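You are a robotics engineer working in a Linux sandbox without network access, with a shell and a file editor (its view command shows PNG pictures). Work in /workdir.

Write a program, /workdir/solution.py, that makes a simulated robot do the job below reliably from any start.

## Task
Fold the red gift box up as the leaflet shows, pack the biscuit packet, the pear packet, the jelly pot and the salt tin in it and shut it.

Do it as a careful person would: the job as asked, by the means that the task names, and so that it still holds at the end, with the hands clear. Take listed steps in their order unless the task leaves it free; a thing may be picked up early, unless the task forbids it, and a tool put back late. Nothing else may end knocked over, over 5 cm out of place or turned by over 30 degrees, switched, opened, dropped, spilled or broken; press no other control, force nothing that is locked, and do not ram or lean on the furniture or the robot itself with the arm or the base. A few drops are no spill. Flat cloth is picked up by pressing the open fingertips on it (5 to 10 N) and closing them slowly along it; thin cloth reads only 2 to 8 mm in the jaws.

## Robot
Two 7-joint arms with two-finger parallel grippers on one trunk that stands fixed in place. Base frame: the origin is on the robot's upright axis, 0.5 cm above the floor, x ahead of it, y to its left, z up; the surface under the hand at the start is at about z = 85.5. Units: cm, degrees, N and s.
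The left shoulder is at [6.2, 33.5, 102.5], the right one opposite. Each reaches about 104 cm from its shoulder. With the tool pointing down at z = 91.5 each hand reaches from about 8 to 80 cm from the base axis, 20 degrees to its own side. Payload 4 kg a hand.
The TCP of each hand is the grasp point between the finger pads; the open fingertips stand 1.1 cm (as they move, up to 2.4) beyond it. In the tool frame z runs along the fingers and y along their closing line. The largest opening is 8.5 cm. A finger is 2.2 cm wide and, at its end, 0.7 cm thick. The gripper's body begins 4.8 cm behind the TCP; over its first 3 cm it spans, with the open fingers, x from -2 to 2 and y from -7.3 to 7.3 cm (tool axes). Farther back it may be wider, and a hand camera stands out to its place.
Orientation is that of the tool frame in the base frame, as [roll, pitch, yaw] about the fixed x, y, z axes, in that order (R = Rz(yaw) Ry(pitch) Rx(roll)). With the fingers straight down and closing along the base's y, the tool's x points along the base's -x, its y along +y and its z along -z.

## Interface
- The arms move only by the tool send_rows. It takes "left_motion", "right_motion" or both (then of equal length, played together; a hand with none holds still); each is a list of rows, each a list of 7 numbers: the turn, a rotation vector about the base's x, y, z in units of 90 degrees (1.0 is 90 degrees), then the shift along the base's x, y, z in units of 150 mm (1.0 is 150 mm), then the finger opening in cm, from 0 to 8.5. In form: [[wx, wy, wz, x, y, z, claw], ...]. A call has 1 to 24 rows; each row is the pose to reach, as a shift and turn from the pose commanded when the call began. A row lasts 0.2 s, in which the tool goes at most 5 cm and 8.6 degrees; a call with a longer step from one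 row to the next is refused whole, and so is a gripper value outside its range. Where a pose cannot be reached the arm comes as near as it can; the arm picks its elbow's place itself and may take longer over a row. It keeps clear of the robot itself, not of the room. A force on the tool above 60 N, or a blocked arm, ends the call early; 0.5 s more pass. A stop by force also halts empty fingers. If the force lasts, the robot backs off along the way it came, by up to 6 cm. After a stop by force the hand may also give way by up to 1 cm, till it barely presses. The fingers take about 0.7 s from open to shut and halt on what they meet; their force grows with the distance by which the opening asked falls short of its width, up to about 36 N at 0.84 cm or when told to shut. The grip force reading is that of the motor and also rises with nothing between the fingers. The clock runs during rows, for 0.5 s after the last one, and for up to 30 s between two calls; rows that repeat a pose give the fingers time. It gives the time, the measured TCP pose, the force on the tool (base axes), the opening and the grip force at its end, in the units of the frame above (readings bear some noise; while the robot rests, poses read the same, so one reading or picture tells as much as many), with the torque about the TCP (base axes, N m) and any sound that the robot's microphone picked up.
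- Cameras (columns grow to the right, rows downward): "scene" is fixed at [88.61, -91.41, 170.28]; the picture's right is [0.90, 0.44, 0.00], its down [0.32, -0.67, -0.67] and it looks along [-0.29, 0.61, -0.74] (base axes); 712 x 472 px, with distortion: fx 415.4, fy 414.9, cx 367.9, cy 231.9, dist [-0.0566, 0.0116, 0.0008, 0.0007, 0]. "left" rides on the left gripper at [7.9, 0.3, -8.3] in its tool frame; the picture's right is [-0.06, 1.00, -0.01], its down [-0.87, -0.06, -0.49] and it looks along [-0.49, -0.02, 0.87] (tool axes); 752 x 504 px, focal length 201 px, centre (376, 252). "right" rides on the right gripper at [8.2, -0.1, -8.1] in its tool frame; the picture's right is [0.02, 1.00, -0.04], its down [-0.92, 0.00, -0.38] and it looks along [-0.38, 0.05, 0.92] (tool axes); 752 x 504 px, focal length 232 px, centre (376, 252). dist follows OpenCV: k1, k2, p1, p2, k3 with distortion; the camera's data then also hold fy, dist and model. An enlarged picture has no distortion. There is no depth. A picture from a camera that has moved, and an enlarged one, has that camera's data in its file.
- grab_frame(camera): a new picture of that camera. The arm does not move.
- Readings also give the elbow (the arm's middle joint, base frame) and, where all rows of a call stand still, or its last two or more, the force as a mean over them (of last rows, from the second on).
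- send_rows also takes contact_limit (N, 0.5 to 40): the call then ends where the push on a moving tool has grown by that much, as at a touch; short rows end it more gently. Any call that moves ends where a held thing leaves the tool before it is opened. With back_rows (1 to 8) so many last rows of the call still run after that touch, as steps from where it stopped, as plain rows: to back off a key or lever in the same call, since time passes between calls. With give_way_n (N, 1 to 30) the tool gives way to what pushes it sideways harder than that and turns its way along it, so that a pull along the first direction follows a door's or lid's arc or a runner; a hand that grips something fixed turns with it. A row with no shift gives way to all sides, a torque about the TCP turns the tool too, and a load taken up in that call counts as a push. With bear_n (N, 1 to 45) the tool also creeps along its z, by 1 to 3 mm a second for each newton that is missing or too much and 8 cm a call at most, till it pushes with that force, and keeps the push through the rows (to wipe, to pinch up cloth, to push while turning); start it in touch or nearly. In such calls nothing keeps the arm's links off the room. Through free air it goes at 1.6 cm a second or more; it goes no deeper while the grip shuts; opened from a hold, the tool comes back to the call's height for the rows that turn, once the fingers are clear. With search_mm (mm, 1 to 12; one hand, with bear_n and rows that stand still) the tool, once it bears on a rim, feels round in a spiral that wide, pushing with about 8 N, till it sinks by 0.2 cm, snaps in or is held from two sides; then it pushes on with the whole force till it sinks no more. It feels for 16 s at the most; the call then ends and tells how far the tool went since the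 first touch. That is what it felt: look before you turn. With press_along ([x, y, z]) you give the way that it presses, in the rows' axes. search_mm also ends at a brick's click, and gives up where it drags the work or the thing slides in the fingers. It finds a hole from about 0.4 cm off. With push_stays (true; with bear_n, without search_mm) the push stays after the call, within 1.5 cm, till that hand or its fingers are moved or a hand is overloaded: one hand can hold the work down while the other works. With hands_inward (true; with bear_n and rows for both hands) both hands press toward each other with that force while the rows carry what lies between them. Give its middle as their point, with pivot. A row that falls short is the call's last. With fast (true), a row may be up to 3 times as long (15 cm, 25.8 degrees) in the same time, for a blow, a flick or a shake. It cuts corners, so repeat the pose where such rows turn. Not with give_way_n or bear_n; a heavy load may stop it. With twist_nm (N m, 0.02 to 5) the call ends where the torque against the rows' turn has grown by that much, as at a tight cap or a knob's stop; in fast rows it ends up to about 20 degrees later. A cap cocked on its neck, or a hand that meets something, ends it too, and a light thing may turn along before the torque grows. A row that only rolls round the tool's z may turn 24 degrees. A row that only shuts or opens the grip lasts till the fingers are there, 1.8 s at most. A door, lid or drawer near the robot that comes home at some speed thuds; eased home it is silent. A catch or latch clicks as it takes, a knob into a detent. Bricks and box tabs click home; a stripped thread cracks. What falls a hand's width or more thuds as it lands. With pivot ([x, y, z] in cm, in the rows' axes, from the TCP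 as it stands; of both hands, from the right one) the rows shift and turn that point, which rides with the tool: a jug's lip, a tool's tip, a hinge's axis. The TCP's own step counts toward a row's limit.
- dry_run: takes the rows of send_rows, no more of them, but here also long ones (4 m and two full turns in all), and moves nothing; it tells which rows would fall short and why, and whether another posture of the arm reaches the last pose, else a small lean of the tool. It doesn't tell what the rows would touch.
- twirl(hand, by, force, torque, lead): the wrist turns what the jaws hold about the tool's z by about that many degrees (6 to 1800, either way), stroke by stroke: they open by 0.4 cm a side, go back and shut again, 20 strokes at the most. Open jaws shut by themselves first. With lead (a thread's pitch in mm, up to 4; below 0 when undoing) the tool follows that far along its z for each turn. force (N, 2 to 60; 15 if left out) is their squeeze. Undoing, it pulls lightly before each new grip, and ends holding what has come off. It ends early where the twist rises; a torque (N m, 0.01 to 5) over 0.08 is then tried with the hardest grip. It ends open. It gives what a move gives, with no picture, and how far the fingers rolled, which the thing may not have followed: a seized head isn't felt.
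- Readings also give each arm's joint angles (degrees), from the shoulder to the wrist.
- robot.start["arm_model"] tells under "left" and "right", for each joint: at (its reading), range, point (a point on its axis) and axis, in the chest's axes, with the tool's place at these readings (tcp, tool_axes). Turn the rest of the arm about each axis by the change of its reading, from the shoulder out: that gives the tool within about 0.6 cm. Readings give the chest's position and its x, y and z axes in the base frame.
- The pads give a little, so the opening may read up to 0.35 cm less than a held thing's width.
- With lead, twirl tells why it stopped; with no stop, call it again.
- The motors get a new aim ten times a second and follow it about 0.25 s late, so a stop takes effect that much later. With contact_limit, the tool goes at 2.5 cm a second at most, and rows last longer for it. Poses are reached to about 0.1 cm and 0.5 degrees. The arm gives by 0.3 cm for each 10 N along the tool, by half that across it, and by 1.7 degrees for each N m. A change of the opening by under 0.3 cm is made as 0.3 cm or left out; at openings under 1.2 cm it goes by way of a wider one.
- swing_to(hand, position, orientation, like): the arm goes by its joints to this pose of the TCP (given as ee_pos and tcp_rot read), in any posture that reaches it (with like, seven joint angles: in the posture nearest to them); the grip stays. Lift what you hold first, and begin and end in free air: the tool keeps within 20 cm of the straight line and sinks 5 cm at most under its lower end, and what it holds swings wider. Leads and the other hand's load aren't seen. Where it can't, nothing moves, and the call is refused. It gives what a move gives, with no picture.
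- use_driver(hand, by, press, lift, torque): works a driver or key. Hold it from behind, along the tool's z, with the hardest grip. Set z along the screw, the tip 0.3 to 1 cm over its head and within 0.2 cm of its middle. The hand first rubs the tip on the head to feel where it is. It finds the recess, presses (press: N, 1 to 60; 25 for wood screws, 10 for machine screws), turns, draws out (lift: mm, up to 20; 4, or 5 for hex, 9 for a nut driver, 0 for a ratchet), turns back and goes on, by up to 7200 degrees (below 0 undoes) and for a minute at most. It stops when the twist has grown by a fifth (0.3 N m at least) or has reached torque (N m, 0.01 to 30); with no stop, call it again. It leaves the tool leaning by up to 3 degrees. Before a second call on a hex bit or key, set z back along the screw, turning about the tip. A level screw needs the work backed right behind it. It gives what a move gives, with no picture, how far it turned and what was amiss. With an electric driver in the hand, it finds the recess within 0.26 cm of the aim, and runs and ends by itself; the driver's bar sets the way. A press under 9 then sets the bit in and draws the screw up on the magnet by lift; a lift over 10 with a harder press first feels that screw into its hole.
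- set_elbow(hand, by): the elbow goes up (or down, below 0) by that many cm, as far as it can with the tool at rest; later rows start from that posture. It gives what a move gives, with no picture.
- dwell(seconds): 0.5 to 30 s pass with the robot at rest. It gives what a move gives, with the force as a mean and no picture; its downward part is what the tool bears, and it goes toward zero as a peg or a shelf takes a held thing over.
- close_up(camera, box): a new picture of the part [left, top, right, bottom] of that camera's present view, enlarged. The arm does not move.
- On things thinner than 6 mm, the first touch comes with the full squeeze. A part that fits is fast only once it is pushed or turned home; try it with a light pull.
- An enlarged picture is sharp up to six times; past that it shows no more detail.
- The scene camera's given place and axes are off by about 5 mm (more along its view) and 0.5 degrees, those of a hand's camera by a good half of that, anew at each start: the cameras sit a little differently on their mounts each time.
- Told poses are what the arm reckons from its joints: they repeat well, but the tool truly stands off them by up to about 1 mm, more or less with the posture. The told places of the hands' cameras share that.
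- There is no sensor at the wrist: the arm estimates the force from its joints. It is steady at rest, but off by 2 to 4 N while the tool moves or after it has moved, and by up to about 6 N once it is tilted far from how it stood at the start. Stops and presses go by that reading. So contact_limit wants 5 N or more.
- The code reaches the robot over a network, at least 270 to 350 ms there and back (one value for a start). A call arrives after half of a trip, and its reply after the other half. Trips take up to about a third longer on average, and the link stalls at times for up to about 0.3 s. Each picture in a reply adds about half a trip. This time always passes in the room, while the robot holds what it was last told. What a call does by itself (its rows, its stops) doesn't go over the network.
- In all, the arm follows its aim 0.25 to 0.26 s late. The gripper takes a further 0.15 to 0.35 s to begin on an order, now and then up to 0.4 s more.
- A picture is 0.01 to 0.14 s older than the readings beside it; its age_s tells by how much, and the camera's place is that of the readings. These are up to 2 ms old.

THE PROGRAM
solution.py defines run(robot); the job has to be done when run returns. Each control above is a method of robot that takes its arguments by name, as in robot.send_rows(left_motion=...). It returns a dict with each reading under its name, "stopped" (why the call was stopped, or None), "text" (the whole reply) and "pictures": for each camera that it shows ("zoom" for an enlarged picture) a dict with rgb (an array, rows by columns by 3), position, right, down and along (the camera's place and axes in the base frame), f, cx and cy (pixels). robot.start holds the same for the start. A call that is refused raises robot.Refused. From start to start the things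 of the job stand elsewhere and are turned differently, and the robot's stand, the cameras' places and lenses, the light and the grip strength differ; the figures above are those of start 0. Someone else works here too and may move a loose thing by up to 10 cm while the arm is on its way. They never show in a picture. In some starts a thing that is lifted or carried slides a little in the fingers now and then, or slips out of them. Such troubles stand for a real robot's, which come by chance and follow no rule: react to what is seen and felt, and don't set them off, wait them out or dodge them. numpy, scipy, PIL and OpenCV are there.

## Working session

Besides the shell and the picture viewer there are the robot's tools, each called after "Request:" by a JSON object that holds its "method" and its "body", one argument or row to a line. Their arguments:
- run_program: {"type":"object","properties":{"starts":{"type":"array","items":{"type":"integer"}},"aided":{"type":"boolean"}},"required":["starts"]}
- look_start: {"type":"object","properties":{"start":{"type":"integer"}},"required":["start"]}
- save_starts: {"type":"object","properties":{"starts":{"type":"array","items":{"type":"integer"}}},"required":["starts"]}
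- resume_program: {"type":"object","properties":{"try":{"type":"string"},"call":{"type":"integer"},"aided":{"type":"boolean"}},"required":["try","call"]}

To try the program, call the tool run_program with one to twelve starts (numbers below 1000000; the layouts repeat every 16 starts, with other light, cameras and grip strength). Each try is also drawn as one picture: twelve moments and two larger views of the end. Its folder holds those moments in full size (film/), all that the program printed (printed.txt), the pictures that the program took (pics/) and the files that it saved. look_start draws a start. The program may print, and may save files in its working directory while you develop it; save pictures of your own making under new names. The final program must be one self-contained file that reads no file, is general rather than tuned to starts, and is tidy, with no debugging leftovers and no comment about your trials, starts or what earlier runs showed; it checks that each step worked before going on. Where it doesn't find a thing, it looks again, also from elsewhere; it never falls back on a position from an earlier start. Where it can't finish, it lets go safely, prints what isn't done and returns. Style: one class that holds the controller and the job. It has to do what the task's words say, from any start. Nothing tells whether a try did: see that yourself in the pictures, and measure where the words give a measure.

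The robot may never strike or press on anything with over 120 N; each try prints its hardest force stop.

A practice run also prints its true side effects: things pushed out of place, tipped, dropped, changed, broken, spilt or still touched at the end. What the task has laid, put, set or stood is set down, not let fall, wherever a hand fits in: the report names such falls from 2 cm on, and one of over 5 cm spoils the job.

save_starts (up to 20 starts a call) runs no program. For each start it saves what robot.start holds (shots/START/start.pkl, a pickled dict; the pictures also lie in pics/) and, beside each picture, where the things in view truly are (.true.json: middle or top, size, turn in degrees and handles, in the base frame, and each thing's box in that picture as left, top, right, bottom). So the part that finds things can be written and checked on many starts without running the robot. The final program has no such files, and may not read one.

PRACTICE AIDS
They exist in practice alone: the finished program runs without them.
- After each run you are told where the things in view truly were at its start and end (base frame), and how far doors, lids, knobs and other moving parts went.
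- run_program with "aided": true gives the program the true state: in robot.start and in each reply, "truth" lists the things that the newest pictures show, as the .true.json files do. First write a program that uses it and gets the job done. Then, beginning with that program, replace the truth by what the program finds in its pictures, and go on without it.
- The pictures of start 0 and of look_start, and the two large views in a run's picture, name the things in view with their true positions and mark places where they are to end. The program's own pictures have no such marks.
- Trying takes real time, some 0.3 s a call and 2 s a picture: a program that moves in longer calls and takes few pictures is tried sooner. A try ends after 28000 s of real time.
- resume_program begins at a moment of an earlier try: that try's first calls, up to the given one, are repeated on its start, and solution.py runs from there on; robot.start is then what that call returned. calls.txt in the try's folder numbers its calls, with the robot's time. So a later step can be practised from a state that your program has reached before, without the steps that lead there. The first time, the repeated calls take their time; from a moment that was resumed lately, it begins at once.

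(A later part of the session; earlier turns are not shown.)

```bash
cd /workdir && cat src/1_head* src/2_motion*
```

```text
"""Fold the red gift box, pack the four things in it and shut it.

Most places are given in the box frame: the origin is on the table under the
middle of the box's floor, u runs toward the lid, v to the left and z up.
Units are cm, degrees and N.
"""
import contextlib
import functools
import itertools
from collections import namedtuple

import cv2
import numpy as np
from scipy.ndimage import map_coordinates
from scipy.spatial.transform import Rotation

U, V, UP = np.eye(3)
SIDE = {"left": 1, "right": -1}
OTHER = {"left": "right", "right": "left"}
SHOULDER = {hand: np.array([6.2, 33.5 * s, 102.5]) for hand, s in SIDE.items()}
JOINT_SIGNS = {hand: np.resize([s, 1], 7) for hand, s in SIDE.items()}
UPPER_ARM, FOREARM, WRIST_TO_TCP = 42.0, 31.4, 31.0
NEAREST, FARTHEST = 27.0, 70.0  # usable distance from shoulder to wrist
STIFFNESS = 15.0                # N per cm that a hand is held off its aim
PAD = 1.1                       # half a finger's width
FINGER = 1.3                    # a finger's thickness above its tip
CARD = 0.2
EDGE_NOISE = 0.25               # of one outline point, allowing for errors that neighbours share
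CREASE_TIME = 8.0               # a fold held this long keeps 60 % of its angle
TIP = {"right": 15.0, "left": 22.0}  # how far each hand tips the box for the other
LID_HINGE = np.array([6.2, 0.0, 5.9])
LID = 12.0

# What is packed, in order: width over length, height, the tint of the label's
# border, the hand's lean, and the place (u) and side (v) in the box.
Kind = namedtuple("Kind", "slim height tint lean u side")
KINDS = {
    "biscuit packet": Kind(0.60, 2.6, (-0.58, -0.22, 0.78), 20, 0.4, 1),
    "pear packet": Kind(0.57, 2.45, (0.48, 0.33, -0.81), 20, 0.4, -1),
    "jelly pot": Kind(1.0, 3.2, (0.61, 0.15, -0.78), 20, 2.9, 0),
    "salt tin": Kind(1.0, 2.6, (-0.23, 0.79, -0.56), 10, -2.2, 0),
}
Thing = namedtuple("Thing", "top yaw length")


def mirrored(half):
    return half + [(u, -v) for u, v in reversed(half)]


def cut_pattern():
    """The flat blank: name -> (parent, point on the hinge, outward way, outline)."""
    wall = [(6.1, 9.85), (11.93, 9.85)]
    ear = [(6.35, 9.85), (6.35, 15.1), (6.7, 15.55), (10.15, 15.55), (11.59, 13.0), (11.77, 9.85)]
    wing = [(12.15, 9.25), (12.58, 10.82), (13.7, 12.06), (15.32, 13.24), (17.18, 14.27),
            (21.66, 14.27), (23.45, 9.25)]
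    panels = {
        "floor": (None, (0, 0), (1, 0), mirrored([(-6.1, 10.05), (6.1, 10.05)])),
        "front": ("floor", (-6.1, 0), (-1, 0),
                  mirrored([(-u, v) for u, v in wall] + [(-11.93, 1.1), (-11.0, 0.5)])),
        "back": ("floor", (6.1, 0), (1, 0), mirrored(wall)),
        "lid": ("back", (11.93, 0), (1, 0), mirrored([(11.93, 9.25), (23.9, 9.25)])),
        "tuck": ("lid", (23.9, 0), (1, 0), mirrored([(23.9, 8.86), (27.6, 8.86), (29.15, 7.3)])),
    }
    for side, s in SIDE.items():
        for name, parent, hinge, outline in (
                ("front ear", "front", 9.85, [(-u, v) for u, v in ear]),
                ("back ear", "back", 9.85, ear),
                ("wing", "lid", 9.25, wing),
                ("wall", "floor", 10.1, [(-6.05, 10.05), (-6.05, 15.9), (6.05, 15.9), (6.05, 10.05)]),
                ("rim", f"{side} wall", 15.9, [(-5.9, 15.9), (-5.9, 16.35), (5.9, 16.35), (5.9, 15.9)]),
                ("lining", f"{side} rim", 16.35, [(-5.9, 16.35), (-5.6, 22.05), (5.6, 22.05), (5.9, 16.35)])):
            panels[f"{side} {name}"] = (parent, (0, s * hinge), (0, s), [(u, s * v) for u, v in outline])
    return panels


PANELS = cut_pattern()


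def sin(angle):
    return np.sin(np.radians(angle))


def cos(angle):
    return np.cos(np.radians(angle))


def unit(vector):
    return np.asarray(vector, float) / np.linalg.norm(vector, axis=-1, keepdims=True)


def heading(angle):
    return np.array([cos(angle), sin(angle), 0.0])


def azimuth(vector):
    return np.degrees(np.arctan2(vector[1], vector[0]))


def wrapped(angle):
    return (angle + 180) % 360 - 180


def rotation(axis, angle):
    return cv2.Rodrigues(unit(axis) * np.radians(angle))[0]


def tool(yaw, lean=0.0, toward=0.0):
    """Fingers down, the camera's side toward `yaw`, the wrist leaning to the azimuth `toward`."""
    return rotation(heading(toward + 90), lean) @ rotation(UP, yaw) @ np.diag([1.0, -1.0, -1.0])


def tip_length(gap):
    """How far the fingertips stand beyond the TCP at this opening."""
    return np.sqrt(5.7 ** 2 - (gap / 2 - 0.55) ** 2) - 3.27


def fingertip(pose):
    position, axes, gap = pose
    return position + axes[:, 2] * tip_length(gap)


def shifted(pose, shift):
    return pose[0] + shift, pose[1], pose[2]


def backed(pose, distance):
    return shifted(pose, -distance * pose[1][:, 2])


def opened(pose, gap):
    return pose[0], pose[1], gap


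def turned(pose, point, axis, angle):
    turn = rotation(axis, angle)
    return point + turn @ (pose[0] - point), turn @ pose[1], pose[2]


def arc(pose, point, axis, angle, step=4.0):
    count = max(1, int(np.ceil(abs(angle) / step)))
    return [turned(pose, point, axis, angle * (i + 1) / count) for i in range(count)]


def arm_line(hand, pose):
    """From the shoulder to the wrist."""
    return backed(pose, WRIST_TO_TCP)[0] - SHOULDER[hand]


def stretch(hand, pose):
    return np.linalg.norm(arm_line(hand, pose))


def strain(hand, pose):
    """How far the pose lies outside the arm's easy reach and the wrist's easy twist."""
    span, twist = stretch(hand, pose), wrapped(azimuth(pose[1][:, 0]) - azimuth(arm_line(hand, pose)))
    return max(0, span - FARTHEST + 2, NEAREST + 3 - span) + max(0, abs(twist) - 145) / 5


def relaxed(hand, pose):
    """The pose, leant about the fingertip toward the shoulder as far as its reach needs."""
    tip = fingertip(pose)
    for _ in range(20):
        if stretch(hand, pose) > FARTHEST:
            pose = turned(pose, tip, np.cross(UP, SHOULDER[hand] - tip), 2)
    return pose


def pose_of(hand, joints, gap=0.0):
    position, axes = SHOULDER[hand], np.eye(3)
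    for angle, axis, length in zip(joints, (-UP, V, UP, V, UP, V, UP), (0, 0, UPPER_ARM, 0, FOREARM, 0, WRIST_TO_TCP)):
        axes = axes @ rotation(axis, angle)
        position = position + length * axes[:, 2]
    return position, axes * [-1, -1, 1], gap


def posture(hand, pose):
    """Joint angles for the pose: the elbow up, and the wrist as far from its end stops as can be."""
    line, span = arm_line(hand, pose), stretch(hand, pose)
    elbow = np.degrees(np.arccos(min(1, (span ** 2 - UPPER_ARM ** 2 - FOREARM ** 2) / (2 * UPPER_ARM * FOREARM))))
    lift = np.degrees(np.arccos(line[2] / span)) - azimuth([UPPER_ARM + FOREARM * cos(elbow), FOREARM * sin(elbow)])
    arm = [-azimuth(line), lift, 0.0, elbow]
    forearm = rotation(UP, azimuth(line)) @ rotation(V, lift + elbow)
    a, b, c = Rotation.from_matrix(forearm.T @ pose[1] * [-1, -1, 1]).as_euler("ZYZ", degrees=True)
    wrists = (a, b, c), (wrapped(a + 180), -b, wrapped(c + 180))
    return np.r_[arm, min(wrists, key=lambda wrist: max(1.25 * abs(wrist[0]), abs(wrist[2])))]


def blendable(hand, pose):
    """Position, lean and yaw. The yaw wraps at the wrist's end stop, which blends so avoid."""
    position, axes, _ = pose
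    axis = np.cross(axes[:, 2], UP)
    size = max(np.linalg.norm(axis), 1e-9)
    lean = axis / size * np.arctan2(size, -axes[2, 2])
    middle = azimuth(arm_line(hand, pose))
    yaw = middle + wrapped(azimuth(cv2.Rodrigues(-lean)[0] @ axes[:, 0]) - middle)
    return np.r_[position, lean, yaw]


def blend(hand, poses, step, turn):
    """The way on from the first pose, cut into steps of `step` cm and `turn` degrees at most."""
    path = []
    for last, pose in zip(poses, poses[1:]):
        start = blendable(hand, last)
        change = blendable(hand, pose) - start
        angle = np.degrees(np.linalg.norm(change[3:6])) + abs(change[6])
        count = 1 + int(0.999 * max(np.linalg.norm(change[:3]) / step, angle / turn))
        for mix in np.linspace(start, start + change, count + 1)[1:]:
            path.append((mix[:3], cv2.Rodrigues(mix[3:6])[0] @ tool(mix[6]), pose[2]))
    return path


def clearance(pose, points):
    """The least distance from the points to the hand: fingers, links, body, camera and wrist."""
    half = pose[2] / 2
    low = np.array([[-PAD, half, 0], [-2, half, 3.5], [-2.5, -8, 7], [0, -2.5, 9], [-5.5, -4.5, 10.4]])
    high = np.array([[PAD, half + FINGER, 3.5], [2, half + 2.8, 7], [2.5, 7.3, 11], [9.5, 2.5, 14], [4.5, 4.5, 30]])
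    seen = (points - fingertip(pose)) @ pose[1] * [1, 1, -1]
    seen[:, 1] = np.abs(seen[:, 1])
    return np.maximum(low - seen[:, None], seen[:, None] - high).max(axis=2).min()


def edge_points(outline, spacing=0.5):
    """Points along a closed outline, clear of its corners, and the way each edge runs."""
    corners = np.c_[outline, np.zeros(len(outline))]
    points, ways = [], []
    for a, b in zip(corners, np.roll(corners, -1, axis=0)):
        for distance in np.arange(0.4, np.linalg.norm(b - a) - 0.3, spacing):
            ways.append(unit(b - a))
            points.append(a + distance * ways[-1])
    return np.array(points), np.array(ways)


def project(camera, points):
    position, axes, focal, centre = camera
    seen = (points - position) @ axes
    return np.clip(centre + focal * seen[..., :2] / np.maximum(seen[..., 2:], 0.5), -9000, 9000)


def on_plane(camera, pixels, height):
    position, axes, focal, centre = camera
    rays = np.c_[(pixels - centre) / focal, np.ones(len(pixels))] @ axes.T
    return position + rays * (height - position[2]) / np.minimum(rays[:, 2:], -0.05)


def sample(image, pixels):
    return map_coordinates(image, [pixels[..., 1], pixels[..., 0]], order=1, cval=np.nan)


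def redness(rgb):
    """Above 0.25 on the red card and near 0 on wood and grey, in sun and in shade."""
    tint = np.log(rgb + 8) @ np.float32([1, -1.5, 0.5])
    return tint - np.clip(np.percentile(tint[::4, ::4], 30), -0.3, 0.25)


class GiftBoxJob:
    """The controller and the job. A hand's pose is (TCP position, tool axes, opening)."""

    def __init__(self, robot):
        self.robot = robot
        self.reply = robot.start
        self.aim = {hand: opened(self.measured(hand), 8.5) for hand in SIDE}
        self.unloaded = {}
        self.clicks = 0
        self.mount = {name: np.zeros(7) for name in ("left", "right", "scene")}
        self.edges = {name: edge_points(panel[3]) for name, panel in PANELS.items()}
        self.table = 85.5
        self.box = None
        self.blank = None
        self.folds = dict.fromkeys(PANELS, 0.0)
        self.locked = {"floor"}
        self.things = {}
        self.held = None
        self.done = []

    # Frames and readings

    @property
    def axes(self):
        return rotation(UP, self.box[2])

    def point(self, place, box=None):
        x, y, yaw = self.box if box is None else box
        return np.array([x, y, self.table]) + rotation(UP, yaw) @ np.asarray(place, float)

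    def local(self, point):
        return self.axes.T @ (point - self.point([0, 0, 0]))

    def at(self, place, axes, gap=0.0, corner=(0.0, 0.0), box=None):
        """The pose that puts the fingertips' point `corner` (tool x, y) at a place of the box frame."""
        axes = rotation(UP, (self.box if box is None else box)[2]) @ axes
        return self.point(place, box) - axes @ [*corner, tip_length(gap)], axes, gap

    def measured(self, hand):
        axes = Rotation.from_euler("xyz", self.reply[f"{hand}_tcp_rot"], degrees=True).as_matrix()
        return np.array(self.reply[f"{hand}_ee_pos"], float), axes, self.gap(hand)

    def joints(self, hand):
        return JOINT_SIGNS[hand] * self.reply[f"{hand}_joint angles"]

    def gap(self, hand):
        return self.reply[f"{hand}_finger_gap"]

    def force(self, hand):
        """The force on the hand, in the box's axes."""
        return self.axes.T @ self.reply.get(f"{hand}_mean force", self.reply[f"{hand}_contact_force"])

    # Motion

    def note(self, reply):
        self.reply = reply
        self.clicks += str(reply.get("heard", "")).count("click")

    def resync(self, hand):
        self.aim[hand] = opened(self.measured(hand), self.aim[hand][2])

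    def move(self, hand, *poses, step=3.0, turn=8.0, **options):
        """Go through the poses, `step` cm and `turn` degrees a row at most. False if stopped."""
        while poses:
            position, axes, _ = self.aim[hand]
            path = blend(hand, [self.aim[hand], *poses], step, turn)
            part, poses = path[:24], path[24:]
            rows = [np.r_[Rotation.from_matrix(r @ axes.T).as_rotvec(degrees=True) / 90,
                          (p - position) / 15, np.clip(gap, 0, 8.5)].tolist() for p, r, gap in part]
            self.note(self.robot.send_rows(**{f"{hand}_motion": rows}, **options))
            self.aim[hand] = part[-1]
            if self.reply["stopped"] or "out of reach" in self.reply["text"]:
                self.resync(hand)
            if self.reply["stopped"]:
                return False
        return True

    def travel(self, hand, *poses):
        """Move through free air. The fingertip goes straight; the hand turns so that no joint winds up."""
        path, last, joints = [], self.aim[hand], self.joints(hand)
        for pose in poses:
            goal = posture(hand, pose)
            for share in np.linspace(0, 1, 2 + int(np.abs(goal - joints).max() / 15))[1:-1]:
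                between = pose_of(hand, joints + share * (goal - joints), pose[2])
                path.append(shifted(between, (1 - share) * fingertip(last) + share * fingertip(pose) - fingertip(between)))
            path.append(pose)
            last, joints = pose, goal
        self.move(hand, *path, step=4.0)
        if abs(self.joints(hand)[2]) > 35 and joints[1] > 12:
            self.note(self.robot.set_elbow(hand=hand, by=30))
        if np.linalg.norm(self.measured(hand)[0] - last[0]) > 0.2:
            self.resync(hand)
            self.move(hand, last)

    def hop(self, hand, pose):
        """Travel level, at the height of the higher end."""
        rise = pose[0][2] - self.aim[hand][0][2]
        self.travel(hand, shifted(self.aim[hand], rise * UP) if rise > 0 else shifted(pose, -rise * UP), pose)

    def grip(self, hand, gap):
        """Set the opening; gives the opening that the fingers came to."""
        pose = opened(self.aim[hand], gap)
        self.move(hand, pose, pose)
        return self.gap(hand)

    def wait(self, seconds=CREASE_TIME):
        self.note(self.robot.dwell(seconds=seconds))

    def press(self, hand, force):
        """Bear straight down and keep doing so; the slant offsets the arm's own outward give."""
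        outward = heading(azimuth(self.aim[hand][0] - SHOULDER[hand]))
        way = unit(-0.35 * outward - UP)
        self.move(hand, *[self.aim[hand]] * 5, bear_n=force, push_stays=True, press_along=way.tolist())
        self.resync(hand)
        self.unloaded[hand] = self.aim[hand]
        self.aim[hand] = shifted(self.aim[hand], 0.8 * way * force / STIFFNESS)

    def ease(self, hand):
        """End a press without leaving its place."""
        if hand in self.unloaded:
            self.move(hand, self.unloaded.pop(hand), step=1.0)

    def let_go(self, hand, gap=2.5):
        self.ease(hand)
        if gap:
            self.grip(hand, gap)
        clear = shifted(self.aim[hand], 3 * UP)
        self.move(hand, clear, shifted(backed(clear, 4), 3 * UP), step=2.0)
        self.resync(hand)

    def park(self, hand):
        """Wait beside the box with the camera on it, and with the upper arm short of upright."""
        s = SIDE[hand]
        v, z = (24, 16) if hand == "left" else (-18, 24)
        poses = [relaxed(hand, self.at([u, v, z], tool(-25 * s, 17 - u, 150 * s))) for u in range(-8, 9)]
        pose = next((p for p in poses if posture(hand, p)[1] > 10 and stretch(hand, p) > NEAREST + 5), poses[-1])
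        self.travel(hand, pose)
        self.unwind(hand, pose)

    def unwind(self, hand, pose):
        """Swing the arm to its usual posture for the pose, if it is far from that."""
        like = posture(hand, pose)
        if np.abs(like - self.joints(hand)).max() > 80:
            orientation = Rotation.from_matrix(pose[1]).as_euler("xyz", degrees=True)
            with contextlib.suppress(self.robot.Refused):
                self.note(self.robot.swing_to(hand=hand, position=pose[0].tolist(), orientation=orientation.tolist(),
                                              like=(like * JOINT_SIGNS[hand]).tolist()))
                self.resync(hand)
```

```bash
cd /workdir && cat src/4_fold*
```

```text
    # Folding the walls

    def pin(self, place, yaw, force):
        """The left fingertip holds the box's floor down."""
        def pose():
            return relaxed("left", self.at([*place, 1.1], tool(yaw, 35, 90)))

        for _ in range(4):
            aimed = self.box
            self.travel("left", shifted(pose(), 7 * UP))
            self.move("left", pose())
            self.look("left right")
            if np.linalg.norm((self.box - aimed)[:2]) < 0.7:
                return self.press("left", force)
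            self.move("left", shifted(self.aim["left"], 7 * UP))
        self.require(False, "the box doesn't stay in its place")

    def pry(self, hinge, outward, length, preload):
        """Lift a flat panel's free edge by friction: push it toward its hinge and rise along its arc."""
        way = heading(outward)

        def at(radius, height):
            return self.at(np.r_[hinge, height] + radius * way, tool(outward + 180), corner=(PAD, 0))

        self.travel("right", at(length + 0.7, 8))
        depth = 0.8
        self.move("right", at(length + 0.7, 2), at(length + 0.6, 0.4),
                  *[at(length - d, -0.2) for d in (-0.6, -0.5, 0.3, depth)])
        for _ in range(4):
            missing = preload - way @ self.force("right")
            if missing < 2 or depth > 2.4:
                break
            depth += missing / STIFFNESS
            self.move("right", at(length - depth, -0.2))
        slid = length - way @ self.axes.T @ (self.measured("right")[0] - at(0, 0)[0])
        self.move("right", *[at(length * cos(a) - slid - (depth - slid) * min(1, (64 - a) / 40), length * sin(a))
                             for a in range(0, 41, 4)])

    def crease(self, hand, way_in, way_out):
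        """Push a panel well past its place, give the fold time to set and let it spring back."""
        self.move(hand, *way_in, step=1.1)
        self.wait()
        self.move(hand, *way_out, step=2.0)

    def fold_until(self, hand, panel, least, action, tries=4):
        """Repeat an action till the camera sees the panel folded far enough."""
        for _ in range(tries):
            action()
            self.folds[panel] = 90.0
            self.look(hand, panel)
            if self.folds[panel] >= least:
                self.folds[panel] = 90.0
                return
        self.require(False, f"the {panel} panel doesn't stay folded")

    def raise_front(self):
        def at(u, v, z):
            return self.at([u, v, z], tool(0), corner=(PAD, 0))

        self.pry([-6.1, 5.5], 180, 5.83, 20)
        self.move("right", at(-7, 5.5, 3.4), at(-11.5, 5.5, 3.4), step=1.2)
        self.crease("right", [at(-11.5, -1.8, 2.2), at(-8, -1.8, 3.4), at(-2.7, -1.8, 3.4), at(-1.85, -1.8, 2.1)],
                    [at(-3.5, -1.8, 4), at(-8.5, -1.8, 4), at(-10, -1.8, 9)])

    def raise_right_back_ear(self):
        def at(v, z):
            return self.at([8.2, -v, z], tool(90), corner=(PAD, 0))

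        self.pry([8.2, -9.85], -90, 5.72, 12)
        self.crease("right", [at(9, 3.4), at(6.8, 3.3), at(5.9, 2.3)], [at(8, 4.3), at(12, 4.3), at(14, 9)])

    def sweep_ear(self, hand, end):
        """Turn in the ear on the hand's side of the upright front (end -1) or back (end 1) wall."""
        s = SIDE[hand]

        def at(angle, height=3.3 if end > 0 else 2.6):
            if hand == "right":
                axes = tool(0)
            elif end < 0:
                axes = tool(50, 20, 130)
            else:
                axes = tool(np.clip(0.7 * angle, 0, 72), 45 - 0.15 * max(0, angle), 115 + 0.25 * max(0, angle))
            normal = np.array([end * cos(angle), s * sin(angle), 0])
            along = np.array([-end * sin(angle), s * cos(angle), 0])
            stand_off = PAD * abs(axes[:, 0] @ normal) + 1.2 * abs(axes[:, 1] @ normal)
            return relaxed(hand, self.at([6.1 * end, 9.85 * s, height] + (3.7 if end > 0 and angle < 50 else 4.3) * along + stand_off * normal, axes))

        first = -25 if end > 0 else -55
        self.travel(hand, backed(at(first), 8))
        self.crease(hand, [at(a) for a in range(first, 156, 10)], [at(a) for a in range(140, 49, -15)] + [at(50, 9)])

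    def raise_back(self):
        """Lever the back wall up by its right ear, stroke by stroke, and keep hold of that ear."""
        def grasp(angle, lean):
            place = np.array([6.1, -9.85, 0]) + rotation(-V, angle) @ [2.1, 0, 2.0]
            return self.at(place, tool(0, lean, 180))

        last_lean = next((a for a in range(42, 32, -1) if stretch("right", self.tipped("right", grasp(90, a))) > NEAREST), 32)
        for _ in range(7):
            angle = self.folds["back"]
            leans = np.arange(max(-35, angle + last_lean - 89.5), 20)
            lean = next((a for a in leans if stretch("right", backed(grasp(angle, a), 5)) < FARTHEST + 1), 20)
            pose = opened(grasp(angle, lean), 6)
            self.travel("right", backed(pose, 5))
            self.move("right", pose, step=1.5)
            top = angle + last_lean - lean
            if 0.1 < self.grip("right", 0) < 0.5:
                hinge, axis = self.point([6.1, 0, 0.1]), -self.axes[:, 1]
                if top > 86:
                    self.let_go("left", 0)
                    self.park("left")
                    self.move("right", *arc(self.aim["right"], hinge, axis, 89.5 - angle))
                    self.press("right", 35)
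                    self.folds["back"] = 88.5
                    return
                self.move("right", *arc(self.aim["right"], hinge, axis, top - angle))
                self.wait()
                self.folds["back"] = 0.6 * top - 7
                self.move("right", *arc(self.aim["right"], hinge, axis, self.folds["back"] - top))
            self.grip("right", 6)
            self.move("right", backed(self.aim["right"], 5))
            self.look("left right", "back")
        self.require(False, "the back wall doesn't come up")

    def tipped(self, holder, pose, share=1.0):
        """A pose that goes along as the box is tipped over the floor's edge on the holding hand's side."""
        s = SIDE[holder]
        return turned(pose, self.point([0, 10.05 * s, 0]), -s * self.axes[:, 0], share * TIP[holder])

    def raise_side(self, hand):
        """The other hand tips the box so that a finger gets under the side panel and stands it up."""
        s, holder = SIDE[hand], OTHER[hand]

        def at(radius, angle):
            place = [-0.5, s * (10.2 + radius * cos(angle)), radius * sin(angle)]
            pose = self.at(place, rotation(V, -10) @ tool(-90 * s, 45, 90 * s), corner=(PAD, 0))
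            return relaxed(hand, self.tipped(holder, pose))

        self.ease(holder)
        start = self.aim[holder]
        line = arm_line(holder, self.tipped(holder, start))
        shift = max(0, NEAREST - 1 - np.linalg.norm(line)) * heading(azimuth(line))
        way = [shifted(self.tipped(holder, start, share), share * shift) for share in np.linspace(0, 1, 10)]
        self.box = self.box + shift
        self.travel(hand, at(14, 20))
        self.move(holder, *way)
        self.press(holder, 12)
        self.crease(hand, [at(12.9, -3), at(10.5, -14)] + [at(*p) for p in zip(np.linspace(9.5, 7, 8), range(-5, 66, 10))]
                    + [at(5.3, 80), at(5, 92)], [at(6.5, 70), at(9, 50), at(14, 40)])
        self.ease(holder)
        self.move(holder, *[self.tipped(holder, shifted(start, shift), share) for share in np.linspace(1, 0, 10)])
        self.press(holder, 15)

    def roll_side(self, hand):
        """One open finger rolls the lining over the ears; then both squeeze it onto the wall."""
        s, wide = SIDE[hand], 4.2

        def at(v, z, lean, gap=wide, pitch=None):
            axes = rotation(-V, pitch or fitting) @ tool(0, lean, 90 * s)
            return self.at([1, s * v, z], axes, gap, (0, s * gap / 2))

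        fitting = next((a for a in range(22, 36) if stretch(hand, at(6, 2.6, 0, pitch=a)) < FARTHEST + 1), 36)
        self.travel(hand, at(20.5, 8.5, 20))
        self.folds[f"{hand} wall"], held = 52.0, self.box
        self.look(hand, f"{hand} wall")
        self.box = held
        if self.folds[f"{hand} wall"] < 38:
            return False
        self.move(hand, at(19.4, 6, 20), *[at(10.4 + 9.8 * cos(a), 9.8 * sin(a), 13 + a / 5) for a in range(45, 86, 10)],
                  step=1.0)
        self.move(hand, *[at(10.4 - 4 * cos(a), 6 + 4 * sin(a), 30) for a in (70, 50, 30, 10, 0)], step=0.5)
        self.move(hand, *[at(10.25 - wide * cos(a), z, a) for a, z in ((20, 4.8), (10, 3.7), (0, 2.6))],
                  step=0.5, turn=3.0)
        for gap in (3.4, 2.6, 1.8, 1.2, 0.3):
            self.move(hand, *[at(10.25 - max(gap, 0.5), 2.2, 0, gap)] * 2)
        doubled = 0.5 < self.gap(hand) < 0.9
        self.let_go(hand)
        return doubled

    def seat_tabs(self, hand):
        """Press on the side wall's rim till its two tabs have clicked into the slots."""
        pose = relaxed(hand, self.at([0, 9.8 * SIDE[hand], 6.3], tool(0, 28, 180), corner=(-PAD, 0)))
        self.travel(hand, shifted(pose, 2 * UP))
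        self.grip(hand, 0)
        self.move(hand, pose, step=1.0)
        for force in (10, 18, 28):
            self.press(hand, force)
            self.wait(1)
            self.ease(hand)
            if self.clicks >= 2:
                break
        self.let_go(hand, 0)
        return self.clicks >= 2

    def wall_grip(self, hand, box=None):
        return self.at([-2.3, 9.85 * SIDE[hand], 3.0], tool(0, 30, 180), box=box)

    def hold_wall(self, hand):
        for _ in range(3):
            pose = opened(self.wall_grip(hand), 3)
            self.travel(hand, shifted(pose, self.axes @ [-2, 0, 7]))
            self.look(hand)
            self.move(hand, opened(self.wall_grip(hand), 3), step=1.5)
            if 0.5 < self.grip(hand, 0) < 0.9:
                return self.press(hand, 12)
            self.let_go(hand)
        self.require(False, f"the {hand} wall can't be held")

    def slide(self, holder, needs, dislike):
        """Slide the box, within the room that the blank took, to where the poses `needs(box)` are in easy reach."""
        room = cv2.convexHull(np.float32([corner for panel in PANELS.values() for corner in panel[3]]))

        def cost(box):
            strains = [strain(*need) ** 2 for need in needs(box) + [(holder, self.wall_grip(holder, box))]]
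            return 3 * sum(strains) + dislike(box) + np.abs(box - self.box) @ [0.3, 0.3, 0.1]

        places = []
        for u, v, turn in itertools.product(range(-3, 6), range(-2, 13), range(-40, 41, 5)):
            corners = np.array(PANELS["floor"][3]) @ rotation(UP, turn)[:2, :2].T + [u, v]
            if all(cv2.pointPolygonTest(room, tuple(corner), True) > -0.6 for corner in corners):
                places.append(np.r_[self.point([u, v, 0], self.blank)[:2], self.blank[2] + turn])
        goal = min(places, key=cost)
        self.ease(holder)
        start, middle, change = self.aim[holder], self.point([0, 0, 0]), goal - self.box
        self.move(holder, *[shifted(turned(start, middle, UP, t * change[2]), [*(t * change[:2]), 0.15])
                            for t in np.linspace(0, 1, 12)])
        self.box = goal
        self.press(holder, 12)

    def toward_leaflet(self, box):
        """Dislike of places that leave the right hand little room on the box's right."""
        side = heading(self.blank[2] + 90)[:2]
        return (12 - side @ (box - self.blank)[:2]) ** 2

    def fold_side(self, hand):
        self.clicks = 0
        self.require(any(self.raise_side(hand) or self.roll_side(hand) for _ in range(3)), f"the {hand} side doesn't roll over")
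        parts = [f"{hand} {part}" for part in ("wall", "rim", "lining", "front ear", "back ear")]
        self.folds.update(dict.fromkeys(parts, 90.0), front=89.0, back=88.5)
        self.locked.update(parts, ["front", "back"])
        for _ in range(3):
            self.look(hand)
            if self.seat_tabs(hand):
                return
        self.require(False, f"the {hand} side doesn't lock")

    def fold_walls(self):
        self.pin([5, 7.5], -40, 40)
        self.fold_until("right", "front", 78, self.raise_front)
        self.fold_until("right", "right front ear", 70, lambda: self.sweep_ear("right", -1))
        self.fold_until("right", "right back ear", 70, self.raise_right_back_ear)
        self.let_go("left", 0)
        self.pin([-1, 4.1], 80, 20)
        self.raise_back()
        self.look("left", "back")
        self.fold_until("left", "left front ear", 70, lambda: self.sweep_ear("left", -1))
        self.travel("left", relaxed("left", self.at([0, 19, 10], tool(0, 45, 115))))
        self.fold_until("left", "left back ear", 70, lambda: self.sweep_ear("left", 1))
        self.folds["front"] = 86.0
        self.fold_side("left")
        self.hold_wall("left")
        self.let_go("right")
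        self.park("right")
        self.slide("left", lambda box: [("right", self.at([0, -v, 6], tool(0, 30, toward), box=box))
                                        for v, toward in ((21, -135), (10, 180))], self.toward_leaflet)
        self.look("right")
        self.fold_side("right")

    # Creasing the lid's flaps

    def wing_pose(self, hand, u, v, z, gap=4.6, box=None):
        """Jaws astride the upright lid's side; u and v place the near finger from the wing's hinge."""
        s = SIDE[hand]
        return self.at([6.6 + u, s * (9.25 + v), z], tool(-90 * s, 38, 90 * s), gap, (PAD, s * gap / 2), box)

    def fold_wing(self, hand):
        """Sweep the wing round with one finger, then squeeze it toward the lid with both."""
        def at(*place):
            return self.wing_pose(hand, *place)

        self.travel(hand, backed(at(-4, 3.5, 11), 9), backed(at(3.3, 3.5, 11), 7))
        self.move(hand, at(3.3, 3.5, 11), step=2.0)
        self.move(hand, at(1.3, 3.6, 11), at(-1.2, 3.4, 10.6), at(-3.7, 2.6, 9.6), at(-4, 1.6, 10), at(-4, 0.5, 10.8),
                  at(-3.8, -1, 12), at(-3.4, -2, 13), *[at(-2.8, -2.7, 13, 3.0)] * 2, step=0.7)
        self.crease(hand, [at(-1.4, -2.7, 13, 1.6)] * 2, [at(-3.4, -1, 13), at(-3.4, 1.5, 13), backed(at(-3.4, 1.5, 13), 8)])

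    def tuck_grip(self, lid, tuck, radius, gap=0.0, box=None):
        """The left jaws on the tuck flap; the lid and the flap lean forward from upright by these angles."""
        place = LID_HINGE + 2 * V + LID * rotation(-V, lid) @ UP + radius * rotation(-V, tuck) @ UP
        return self.at(place, rotation(-V, tuck) @ tool(90, 38, 90), gap, box=box)

    def fold_tuck(self):
        """Bend the tuck flap forward and the lid backward, which also leaves the box wide open."""
        for _ in range(3):
            lid = self.folds["back"] + self.folds["lid"] - 90
            tuck = lid + self.folds["tuck"]
            self.travel("left", backed(self.tuck_grip(lid, tuck, 7.5, 7), 5), self.tuck_grip(lid, tuck, 7.5, 7))
            self.move("left", self.tuck_grip(lid, tuck, 3, 7), step=1.5)
            held = 0.1 < self.grip("left", 0) < 0.5
            if held:
                way = [self.tuck_grip(*angles, 2) for angles in np.linspace([lid, tuck], [-48, 57], 15)]
                self.move("left", *way)
                self.wait(5)
                self.move("left", *way[:7:-1])
                self.folds.update(lid=-24.0, tuck=62.0)
            self.grip("left", 4)
            self.move("left", backed(self.aim["left"], 9))
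            self.look("left", "lid", "tuck")
            if held and self.folds["tuck"] > 40:
                return
        self.require(False, "the tuck flap doesn't stay folded")

    def crease_lid(self):
        for hand in ("right", "left"):
            holder = OTHER[hand]

            def needs(box):
                poses = [backed(self.wing_pose(hand, 3.3, 3.5, 11, box=box), 7)]
                if hand == "left":
                    poses.append(self.tuck_grip(0, 0, 7.5, box=box))
                return [(hand, pose) for pose in poses]

            if hand == "left":
                self.hold_wall(holder)
                self.let_go(hand)
            self.park(hand)
            self.slide(holder, needs, self.toward_leaflet)
            self.look(hand, "lid")
            self.fold_until(hand, f"{hand} wing", 70, lambda: self.fold_wing(hand))
        self.fold_tuck()
```

```bash
cd /workdir && cat src/3_vision* src/5_pack*
```

```text
    # Seeing the box

    @staticmethod
    def view(name, picture):
        rgb = cv2.GaussianBlur(np.asarray(picture["rgb"], np.float32), (0, 0), 0.8)
        return {"name": name, "rgb": rgb, "red": redness(rgb), "f": picture["f"],
                "centre": np.array([picture["cx"], picture["cy"]]) - 0.5,
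                "position": np.array(picture["position"], float),
                "axes": np.column_stack([picture[key] for key in ("right", "down", "along")])}

    def snap(self, name):
        return self.view(name, self.robot.grab_frame(camera=name)["pictures"][name])

    def camera(self, view, mount=None):
        """The view's camera, corrected by how it truly sits: turn, shift and focal length in %."""
        mount = self.mount[view["name"]] if mount is None else mount
        return (view["position"] + view["axes"] @ mount[3:6],
                view["axes"] @ cv2.Rodrigues(np.radians(mount[:3]))[0],
                view["f"] * (1 + mount[6] / 100), view["centre"])

    def assemble(self, box, folds):
        """For each panel, the turn and shift that take it from the cut pattern to the base frame."""
        placed = {None: (rotation(UP, box[2]), self.point([0, 0, CARD / 2], box))}
        for name, (parent, hinge, way, _) in PANELS.items():
            turn, shift = placed[parent]
            hinge = np.array([*hinge, 0.0])
            fold = rotation([way[1], -way[0], 0], folds[name])
            placed[name] = turn @ fold, shift + turn @ (hinge - fold @ hinge)
        del placed[None]
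        return placed

    @staticmethod
    def silhouette(camera, placed, shape):
        mask = np.zeros(shape, np.uint8)
        for name, (turn, shift) in placed.items():
            pixels = project(camera, np.array(PANELS[name][3]) @ turn[:, :2].T + shift)
            cv2.fillPoly(mask, [np.int32(np.round(pixels * 16))], 1, shift=4)
        return mask

    def overlap(self, views, box, folds):
        """Red pixels less plainly other ones that the box would cover; a dark gripper may hide it."""
        placed, total = self.assemble(box, folds), 0.0
        for view in views:
            if "vote" not in view:
                view["vote"] = np.where(view["red"] > 0.25, 1.0, -1.0 * (view["rgb"][..., 0] > 85))
            total += view["vote"][self.silhouette(self.camera(view), placed, view["red"].shape) > 0].sum()
        return total

    def rim_points(self, camera, placed):
        """Points along every panel's edge, on the face that the camera sees, and the edges' ways."""
        points, ways = [], []
        for name, (turn, shift) in placed.items():
            face = turn[:, 2] * np.sign(turn[:, 2] @ (camera[0] - shift)) * CARD / 2
            points.append(self.edges[name][0] @ turn.T + shift + face)
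            ways.append(self.edges[name][1] @ turn.T)
        return np.vstack(points), np.vstack(ways)

    def match_edges(self, view, reach):
        """Find the card's outline within `reach` cm of where it is expected.

        Gives the rim points' indices, the pixels found and the outward normals, scaled to cm.
        """
        camera, placed = self.camera(view), self.assemble(self.box, self.folds)
        mask = self.silhouette(camera, placed, view["red"].shape).astype(np.float32)
        points, ways = self.rim_points(camera, placed)
        pixels = project(camera, points)
        scale = np.maximum((points - camera[0]) @ camera[1][:, 2], 0.5) / camera[2]
        normals = unit(project(camera, points + 0.05 * ways) - pixels + 1e-9)[:, ::-1] * [1, -1]
        ahead, behind = (np.max([sample(mask, pixels + s * d * normals) for d in (3, 6)], axis=0) for s in (1, -1))
        normals[ahead > behind] *= -1
        index = np.flatnonzero((np.minimum(ahead, behind) < 0.1) & (scale * camera[2] > 5))
        pixels, normals, scale = pixels[index], normals[index], scale[index]
        offsets = np.linspace(-reach, reach, 61) / scale[:, None]

        def profile(image, extra):
            return sample(image, pixels[:, None] + (offsets + extra)[..., None] * normals[:, None])

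        contrast = view["rgb"] @ np.float32([1, -1.6, 0])
        slope = profile(contrast, -0.7) - profile(contrast, 0.7)
        plausible = ((profile(view["red"], -2) > 0.28) & (profile(view["red"], 2) < 0.22)
                     & (profile(view["rgb"][..., 0], 3) > 0.8 * profile(view["rgb"][..., 0], -3)))
        slope = np.where(plausible, slope, 0)
        best = slope.argmax(axis=1)
        good = (slope.max(axis=1) > 5) & (best > 0) & (best < 60)
        found = pixels + offsets[np.arange(len(best)), best, None] * normals
        return index[good], found[good], (normals * scale[:, None])[good]

    def fit(self, views, loose, cameras=()):
        """Fit the box's place, the `loose` folds (name -> spread) and the cameras' mounts to the outline.

        Gives for each view the number of outline points that agree with the result.
        """
        expected = np.r_[self.box, [self.folds[name] for name in loose], np.zeros(7 * len(cameras))]
        spread = np.r_[0.6, 0.6, 2.5, list(loose.values()), [0.3, 0.3, 0.3, 0.25, 0.25, 0.35, 0.4] * len(cameras)]

        def errors(change):
            state = expected + change * spread
            self.box = state[:3]
            self.folds.update(zip(loose, state[3:]))
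            self.mount.update(zip(cameras, state[3 + len(loose):].reshape(-1, 7)))
            placed, parts = self.assemble(self.box, self.folds), []
            for view, (index, found, normals) in zip(views, matches):
                camera = self.camera(view)
                pixels = project(camera, self.rim_points(camera, placed)[0][index])
                parts.append(((pixels - found) * normals).sum(axis=1))
            return np.concatenate(parts)

        change, identity = np.zeros(len(spread)), np.eye(len(spread))
        for reach in (1.2, 0.8, 0.5, 0.3, 0.3):
            matches = [self.match_edges(view, reach) for view in views]
            base, start = errors(change), change
            slopes = np.column_stack([(errors(change + 1e-3 * step) - base) / 1e-3 for step in identity])
            for _ in range(6):
                weighted = slopes.T / EDGE_NOISE ** 2 / (1 + (4 * (base + slopes @ (change - start)) / reach) ** 2)
                change = np.linalg.solve(weighted @ slopes + identity, weighted @ (slopes @ start - base))
            agreeing = np.abs(errors(change)) < 0.1
        return [part.sum() for part in np.split(agreeing, np.cumsum([len(match[0]) for match in matches])[:-1])]

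    def search(self, views, stride):
        """Climb to the place where the box covers the most red."""
        box = self.box
        best = self.overlap(views, box, self.folds)
        while stride > 0.4:
            trials = [box + s * stride * step for step in np.diag([1.0, 1.0, 4.0]) for s in (1, -1)]
            scores = [self.overlap(views, trial, self.folds) for trial in trials]
            if max(scores) > best:
                box, best = trials[np.argmax(scores)], max(scores)
            else:
                stride /= 2
        return box

    def look(self, hands, *doubtful):
        """Measure anew where the box stands, and how far the `doubtful` panels are folded."""
        views = [self.snap(hand) for hand in hands.split()]
        self.locate(views, doubtful)
        return views

    def locate(self, views, doubtful):
        expected = dict(self.folds)
        loose = {name: 8.0 if name in doubtful else 2.0 for name in PANELS if name not in self.locked}

        def attempt(box, **folds):
            self.box, self.folds = box, {**expected, **folds}
            agreeing = sum(self.fit(views, loose))
            return agreeing, self.box, {name: self.folds[name] for name in doubtful}

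        first = self.box
        agreeing, box, folds = attempt(first)
        rivals = [(1.15 * agreeing + 5, box, folds)]
        for name in doubtful:
            angle = max(expected[name] + np.arange(-120, 61, 6),
                        key=lambda a: self.overlap(views, first, {**expected, name: a}) - 3 * abs(a - expected[name]))
            if abs(angle - folds[name]) > 7:
                rivals.append(attempt(first, **{name: angle}))
        if not self.unloaded:
            self.box, self.folds = first, expected
            rivals.append(attempt(self.search(views, 4.0)))
        _, self.box, folds = max(rivals, key=lambda rival: rival[0])
        self.folds = {**expected, **folds}

    def spot_blank(self, views):
        """Slide the cut pattern over a map of the table's red; gives the best place and its share of red."""
        xs, ys = np.arange(0.0, 110.0), np.arange(-80.0, 80.0)
        grid = np.stack([*np.meshgrid(xs, ys), np.full((len(ys), len(xs)), self.table)], axis=-1)
        seen = np.array([sample(view["red"], project(self.camera(view), grid)) for view in views])
        red = np.float32((seen > 0.25).sum(axis=0) / np.maximum(np.isfinite(seen).sum(axis=0), 1))
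        best = (0.0, None)
        for yaw in range(-180, 180, 3):
            pattern = np.zeros((69, 69), np.float32)
            for *_, outline in PANELS.values():
                corners = np.array(outline) @ rotation(UP, yaw)[:2, :2].T + 34
                cv2.fillPoly(pattern, [np.int32(np.round(corners * 16))], 1, shift=4)
            kernel = (2 * pattern - cv2.dilate(pattern, np.ones((7, 7)))) / pattern.sum()
            _, share, _, (i, j) = cv2.minMaxLoc(cv2.filter2D(red, -1, kernel, borderType=cv2.BORDER_CONSTANT))
            if share > best[0]:
                best = (share, np.array([xs[i], ys[j], float(yaw)]))
        return best[1], best[0]

    def feel_table(self):
        self.travel("right", self.at([0, 0, 3.5], tool(0)))
        self.require(not self.move("right", self.at([0, 0, -3], tool(0)), step=0.3, contact_limit=6),
                     "the table isn't felt")
        self.press("right", 8)
        self.table = fingertip(self.measured("right"))[2] - CARD
        self.let_go("right", 0)

    def measure_blank(self):
        """Fit the blank and both hand cameras to views from several sides; False if they disagree."""
        views = []
        for place, axes in (([-7, -2, 19], tool(0, 12, 180)), ([3, -6, 17], tool(80))):
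            self.travel("right", self.at(place, axes))
            views.append(self.snap("right"))
        self.box = self.search(views[-1:], 4.0)
        self.fit(views[-1:], {})
        self.feel_table()
        views.append(self.snap("right"))
        self.park("right")
        for place, axes in (([-4, 12, 17], tool(20, 30, 140)), ([4.5, 5.5, 12], tool(75, 35, 90)),
                            ([3, 8, 12], tool(-20, 30, 100))):
            self.travel("left", relaxed("left", self.at(place, axes)))
            views.append(self.snap("left"))
        return min(self.fit(views, {}, tuple(SIDE))) > 40

    def survey(self):
        """Find the blank, the table's height and, roughly, the things."""
        views = {name: self.view(name, picture) for name, picture in self.robot.start["pictures"].items()}
        for hand, s in SIDE.items():
            self.unwind(hand, (np.array([40.0, 5 + 18 * s, 115]), tool(-25 * s), 0.0))
        for _ in range(3):
            self.box, share = self.spot_blank(views.values())
            if share > 0.35 and self.measure_blank():
                self.blank = self.box.copy()
                self.things = self.read_labels(views["left"], self.table + 4)
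                return
            for hand, s in SIDE.items():
                self.travel(hand, (np.array([45.0, 18 * s, 115]), tool(-25 * s), 0.0))
            views = {name: self.snap(name) for name in views}
        self.require(False, "the flat box isn't to be seen")

    @staticmethod
    def require(condition, trouble):
        if not condition:
            raise RuntimeError(trouble)

    # Seeing the things

    def read_labels(self, view, height):
        """Find the things by their labels: pale printed patches in a coloured border, taken to lie at this height."""
        camera, candidates = self.camera(view), []
        pale = cv2.resize(view["rgb"].min(axis=2), None, fx=2, fy=2)

        def colours(points):
            pixels = project(camera, points)
            return np.column_stack([sample(view["rgb"][..., k], pixels) for k in range(3)]) + 8

        for level in range(24, 245, 8):
            for contour in cv2.findContours(np.uint8(pale > level), cv2.RETR_LIST, cv2.CHAIN_APPROX_NONE)[0]:
                if len(contour) < 80 or -cv2.contourArea(contour, True) < 0.92 * cv2.contourArea(cv2.convexHull(contour)):
                    continue
                outline = on_plane(camera, contour[::3, 0] / 2 - 0.25, height)
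                m = cv2.moments(cv2.convexHull(np.float32(outline[:, :2])))
                if not 3 < m["m00"] < 30:
                    continue
                top = np.array([m["m10"] / m["m00"], m["m01"] / m["m00"], height])
                (across, along), ways = np.linalg.eigh(np.array([[m["mu20"], m["mu11"]], [m["mu11"], m["mu02"]]]) / m["m00"])
                outward = unit(outline - top)
                border, paper = colours(outline + 0.35 * outward), np.median(colours(outline - 0.25 * outward), axis=0)
                ink = min(colours(top + share * (outline - top))[:, 1].min() for share in (0.15, 0.3, 0.45))
                tint = np.log(border / paper)
                contrast = -np.median(tint, axis=0).min()
                tint -= tint.mean(axis=1, keepdims=True)
                for name, kind in KINDS.items():
                    slim, length = (1, 5.55 * along ** 0.5) if kind.slim == 1 else (0.71 * kind.slim, 4.24 * along ** 0.5)
                    if (abs(np.log((across / along) ** 0.5 / slim)) < 0.2 and contrast > 0.25 and ink < 0.92 * paper[1]
                            and np.mean(tint @ kind.tint > 0.06) > 0.8 and unit(np.median(tint, axis=0)) @ kind.tint > 0.8):
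                        off_middle = abs(level + 8 - (paper.min() + np.median(border.min(axis=1))) / 2)
                        candidates.append((off_middle, name, Thing(top, azimuth(ways[:, 1]), length)))
        return {name: thing for _, name, thing in sorted(candidates, key=lambda entry: -entry[0])}

    def sight_things(self, spot):
        """Look down on a spot from two places, and note the things that both pictures agree on."""
        height, sights, fixed = self.table + 4, [], []
        near_box = np.linalg.norm(spot[:2] - self.box[:2]) < 26
        yaw = azimuth(spot - SHOULDER["left"])
        for s in (-1, 1):
            place = np.r_[spot[:2], self.table + (27 if near_box else 19)] - 7 * heading(yaw) + 5 * s * heading(yaw + 90)
            self.hop("left", relaxed("left", (place, tool(yaw, 8, yaw + 180), 0.0)))
            view = self.snap("left")
            sights.append((self.camera(view)[0], self.read_labels(view, height)))
        (eye, first), (other_eye, second) = sights
        for name in first.keys() & second.keys():
            ray, other_ray = first[name].top - eye, second[name].top - other_eye
            scale, other_scale = np.linalg.lstsq(np.c_[ray, -other_ray], other_eye - eye, rcond=None)[0]
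            top, other_top = eye + scale * ray, other_eye + other_scale * other_ray
            if np.linalg.norm(top - other_top) < 0.4 and 1.8 < top[2] - self.table < 9:
                self.things[name] = Thing((top + other_top) / 2, first[name].yaw, first[name].length * scale)
                fixed.append(name)
        return fixed

    def find_thing(self, name):
        spots = [self.things[name].top] * 2 if name in self.things else [thing.top for thing in self.things.values()]
        spots += [self.point([0, v, 0]) for v in (16, 0)] + [np.array([x, y, 0.0]) for y in (10, 30, 50) for x in (42, 60)]
        self.require(any(name in self.sight_things(spot) for spot in spots), f"the {name} isn't to be seen")

    def obstacles(self, but):
        """Points on the box's edges and round the other things."""
        points = [self.edges[name][0] @ turn.T + shift for name, (turn, shift) in self.assemble(self.box, self.folds).items()]
        ring = np.array([heading(a) for a in range(0, 360, 9)])
        for name, (top, yaw, length) in self.things.items():
            slim = KINDS[name].slim
            shape = ring if slim == 1 else ring / np.abs(ring).max(axis=1, keepdims=True) * [1, slim, 0]
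            if name != but:
                points += [top - depth * UP + length / 2 * shape @ rotation(UP, yaw).T for depth in (0, 1)]
        return np.vstack(points)

    def in_hand(self, name):
        """Where the held thing's label is in the tool frame, going by its size in the picture; None if unseen."""
        view, (position, axes, _) = self.snap("left"), self.measured("left")
        seen = self.read_labels(view, position[2] - 0.5).get(name)
        if seen:
            eye = self.camera(view)[0]
            return axes.T @ (eye + (seen.top - eye) * self.things[name].length / seen.length - position)

    # Packing

    def best_grasp(self, name):
        """The open pose round the thing that leaves the most room to its neighbours."""
        kind, (top, thing_yaw, length) = KINDS[name], self.things[name]
        width, others, choices = kind.slim * length, self.obstacles(name), []
        turns, offsets = (range(0, 360, 10), [0]) if kind.slim == 1 else ((0, 180), np.arange(-2, 1.6, 0.5))
        for turn, offset, spare in itertools.product(turns, offsets, (2.0, 1.2, 0.7)):
            yaw = thing_yaw + turn
            axes = tool(yaw, kind.lean, yaw + 180)
            tip = top + (offset + 0.7 * sin(kind.lean)) * heading(yaw) + (0.7 + PAD * sin(kind.lean) - kind.height) * UP
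            pose = tip - tip_length(width) * axes[:, 2], axes, width + spare
            merit = 5 * min(clearance(pose, others), spare / 2) - strain("left", pose)
            choices.append((merit - 0.5 * abs(offset) - abs(wrapped(yaw - self.box[2])) / 120, pose))
        return max(choices, key=lambda choice: choice[0])[1]

    def squeeze(self, width, force=5.0):
        """Shut the left jaws in their smallest steps till they hold gently."""
        for gap in np.arange(width + 0.1, width - 1.2, -0.31):
            self.grip("left", gap)
            if self.reply["left_gripper_force"] > force / 2:
                return True
        return False

    def unmoved(self, name, tolerance):
        """Look at the thing once more; notes its place and tells whether it lies as it did."""
        known = self.things[name]
        seen = self.read_labels(self.snap("left"), known.top[2]).get(name)
        if not seen:
            return False
        self.things[name] = seen._replace(length=known.length)
        turn = 0 if KINDS[name].slim == 1 else wrapped(2 * (seen.yaw - known.yaw)) / 2
        return np.linalg.norm(seen.top - known.top) < tolerance and abs(turn) < 8

    def pick(self, name):
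        self.hop("left", shifted(self.best_grasp(name), 7 * UP))
        if not self.unmoved(name, 1.0):
            return False
        pose = self.best_grasp(name)
        self.travel("left", shifted(pose, 7 * UP), shifted(pose, 3.5 * UP))
        if (self.unmoved(name, 0.5) and self.move("left", pose, step=0.4, contact_limit=6) and self.unmoved(name, 0.6)
                and self.squeeze(KINDS[name].slim * self.things[name].length)):
            self.held = name
            return True
        self.grip("left", pose[2])
        self.move("left", shifted(pose, 7 * UP))
        return False

    def carry(self, *poses):
        """Move the held thing; False if it has slipped out."""
        arrived = self.move("left", *poses, step=1.8)
        if self.reply["left_gripper_force"] < 2 and not self.squeeze(self.aim["left"][2] - 0.41):
            self.held = None
            return False
        self.require(arrived, f"the way of the {self.held} is blocked")
        return True

    def set_down(self, pose):
        """Lower the held thing to the pose, or till it touches, and open just clear of it."""
        self.move("left", opened(pose, self.aim["left"][2]), step=0.3, contact_limit=6)
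        self.grip("left", self.gap("left") + 0.8)
        self.held = None

    def put(self, name):
        """Carry the thing into the box and set it down; False unless it is then seen in its place."""
        kind, thing, grasp = KINDS[name], self.things[name], self.aim["left"]
        held = self.in_hand(name)
        v = kind.side * (6.45 - kind.slim * thing.length / 2) if kind.side else self.lane()[0]
        level = turned(grasp, thing.top, UP, self.box[2] - azimuth(grasp[1][:, 0]))

        def at(u, v, z):
            return opened(shifted(level, self.point([u, v, z + CARD + kind.height]) - thing.top), self.aim["left"][2])

        entry, outside = min(kind.u, 0.4), np.clip(self.local(thing.top)[1], v, 19)
        if not self.carry(shifted(grasp, (at(0, 0, 8)[0] - grasp[0]) * UP), at(-3, outside, 8), at(-2.5, v, 8), at(entry, v, 8)):
            return False
        now = self.in_hand(name)
        if held is not None and now is not None:
            level = shifted(level, -level[1] @ (now - held))
        self.look("right")
        if not self.carry(at(entry, v, 7), at(kind.u, v, 3)):
            return False
        self.set_down(at(kind.u, v, 0))
        self.move("left", at(kind.u, v, 3), at(entry, v, 8), step=1.5)
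        self.things[name] = Thing(self.point([kind.u, v, CARD + kind.height]), self.box[2], thing.length)
        return self.unmoved(name, 1.5)

    def lane(self):
        """The middle (v) and width of the room between the packets once they lie at the sides."""
        left, right = (kind.side * (8.4 - kind.slim * self.things[name].length) for name, kind in KINDS.items() if kind.side)
        return (left + right) / 2, left - right

    def spread_packets(self):
        """Open the fingers between the packets to shove them to the sides, where the hand doesn't fit."""
        v, width = self.lane()

        def at(u, v, z, gap=0.0):
            return self.at([u, v, z], tool(0, 15, 180), gap)

        self.travel("left", at(0.6, v, 9))
        self.move("left", at(0.6, v, 4))
        if self.move("left", at(0.6, v, 0.8), step=0.4, contact_limit=6):
            self.move("left", *[at(0.6, v, 0.8, gap) for gap in np.linspace(0, width - 2 * FINGER, 8) for _ in range(2)])
            self.grip("left", 3)
        self.move("left", at(0.6, v, 9, 3))

    def make_room(self):
        """Slide the box away from the things, to where both hands reach it for packing and shutting."""
        def needs(box):
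            return [("left", self.at([u, v, z], tool(0, lean, 180), box=box))
                    for u, v, lean in ((0.4, 4, 20), (0.4, -4.3, 20), (-2.2, 0, 10)) for z in (1, 9)] + [
                    ("right", self.at([14, 0, 24], tool(0, 20, -120), box=box)),
                    ("right", self.at([8.5, 0, 12], tool(0, 20, -90), box=box))]

        def crowding(box):
            spans = [np.linalg.norm((thing.top - self.point([u, 10, 0], box))[:2])
                     for thing in self.things.values() for u in (-6, 2, 10)]
            return max(0, 16 - min(spans)) ** 2 + 0.3 * self.toward_leaflet(box) ** 0.5

        self.find_thing(next(iter(KINDS)))
        for name in KINDS:
            if name not in self.things:
                self.find_thing(name)
        self.slide("right", needs, crowding)
        self.let_go("right")
        self.park("right")
        self.look("right")

    def pack(self, name):
        for _ in range(6):
            if self.pick(name) and self.put(name):
                break
            self.move("left", shifted(self.aim["left"], 6 * UP))
            self.find_thing(name)
        else:
            self.require(False, f"the {name} doesn't come to lie in the box")
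        if KINDS[name].side < 0:
            self.spread_packets()
        self.travel("left", *[self.at([-3, v, 10], tool(0, 15, 180), 3) for v in (self.local(self.aim["left"][0])[1], 19)])
```

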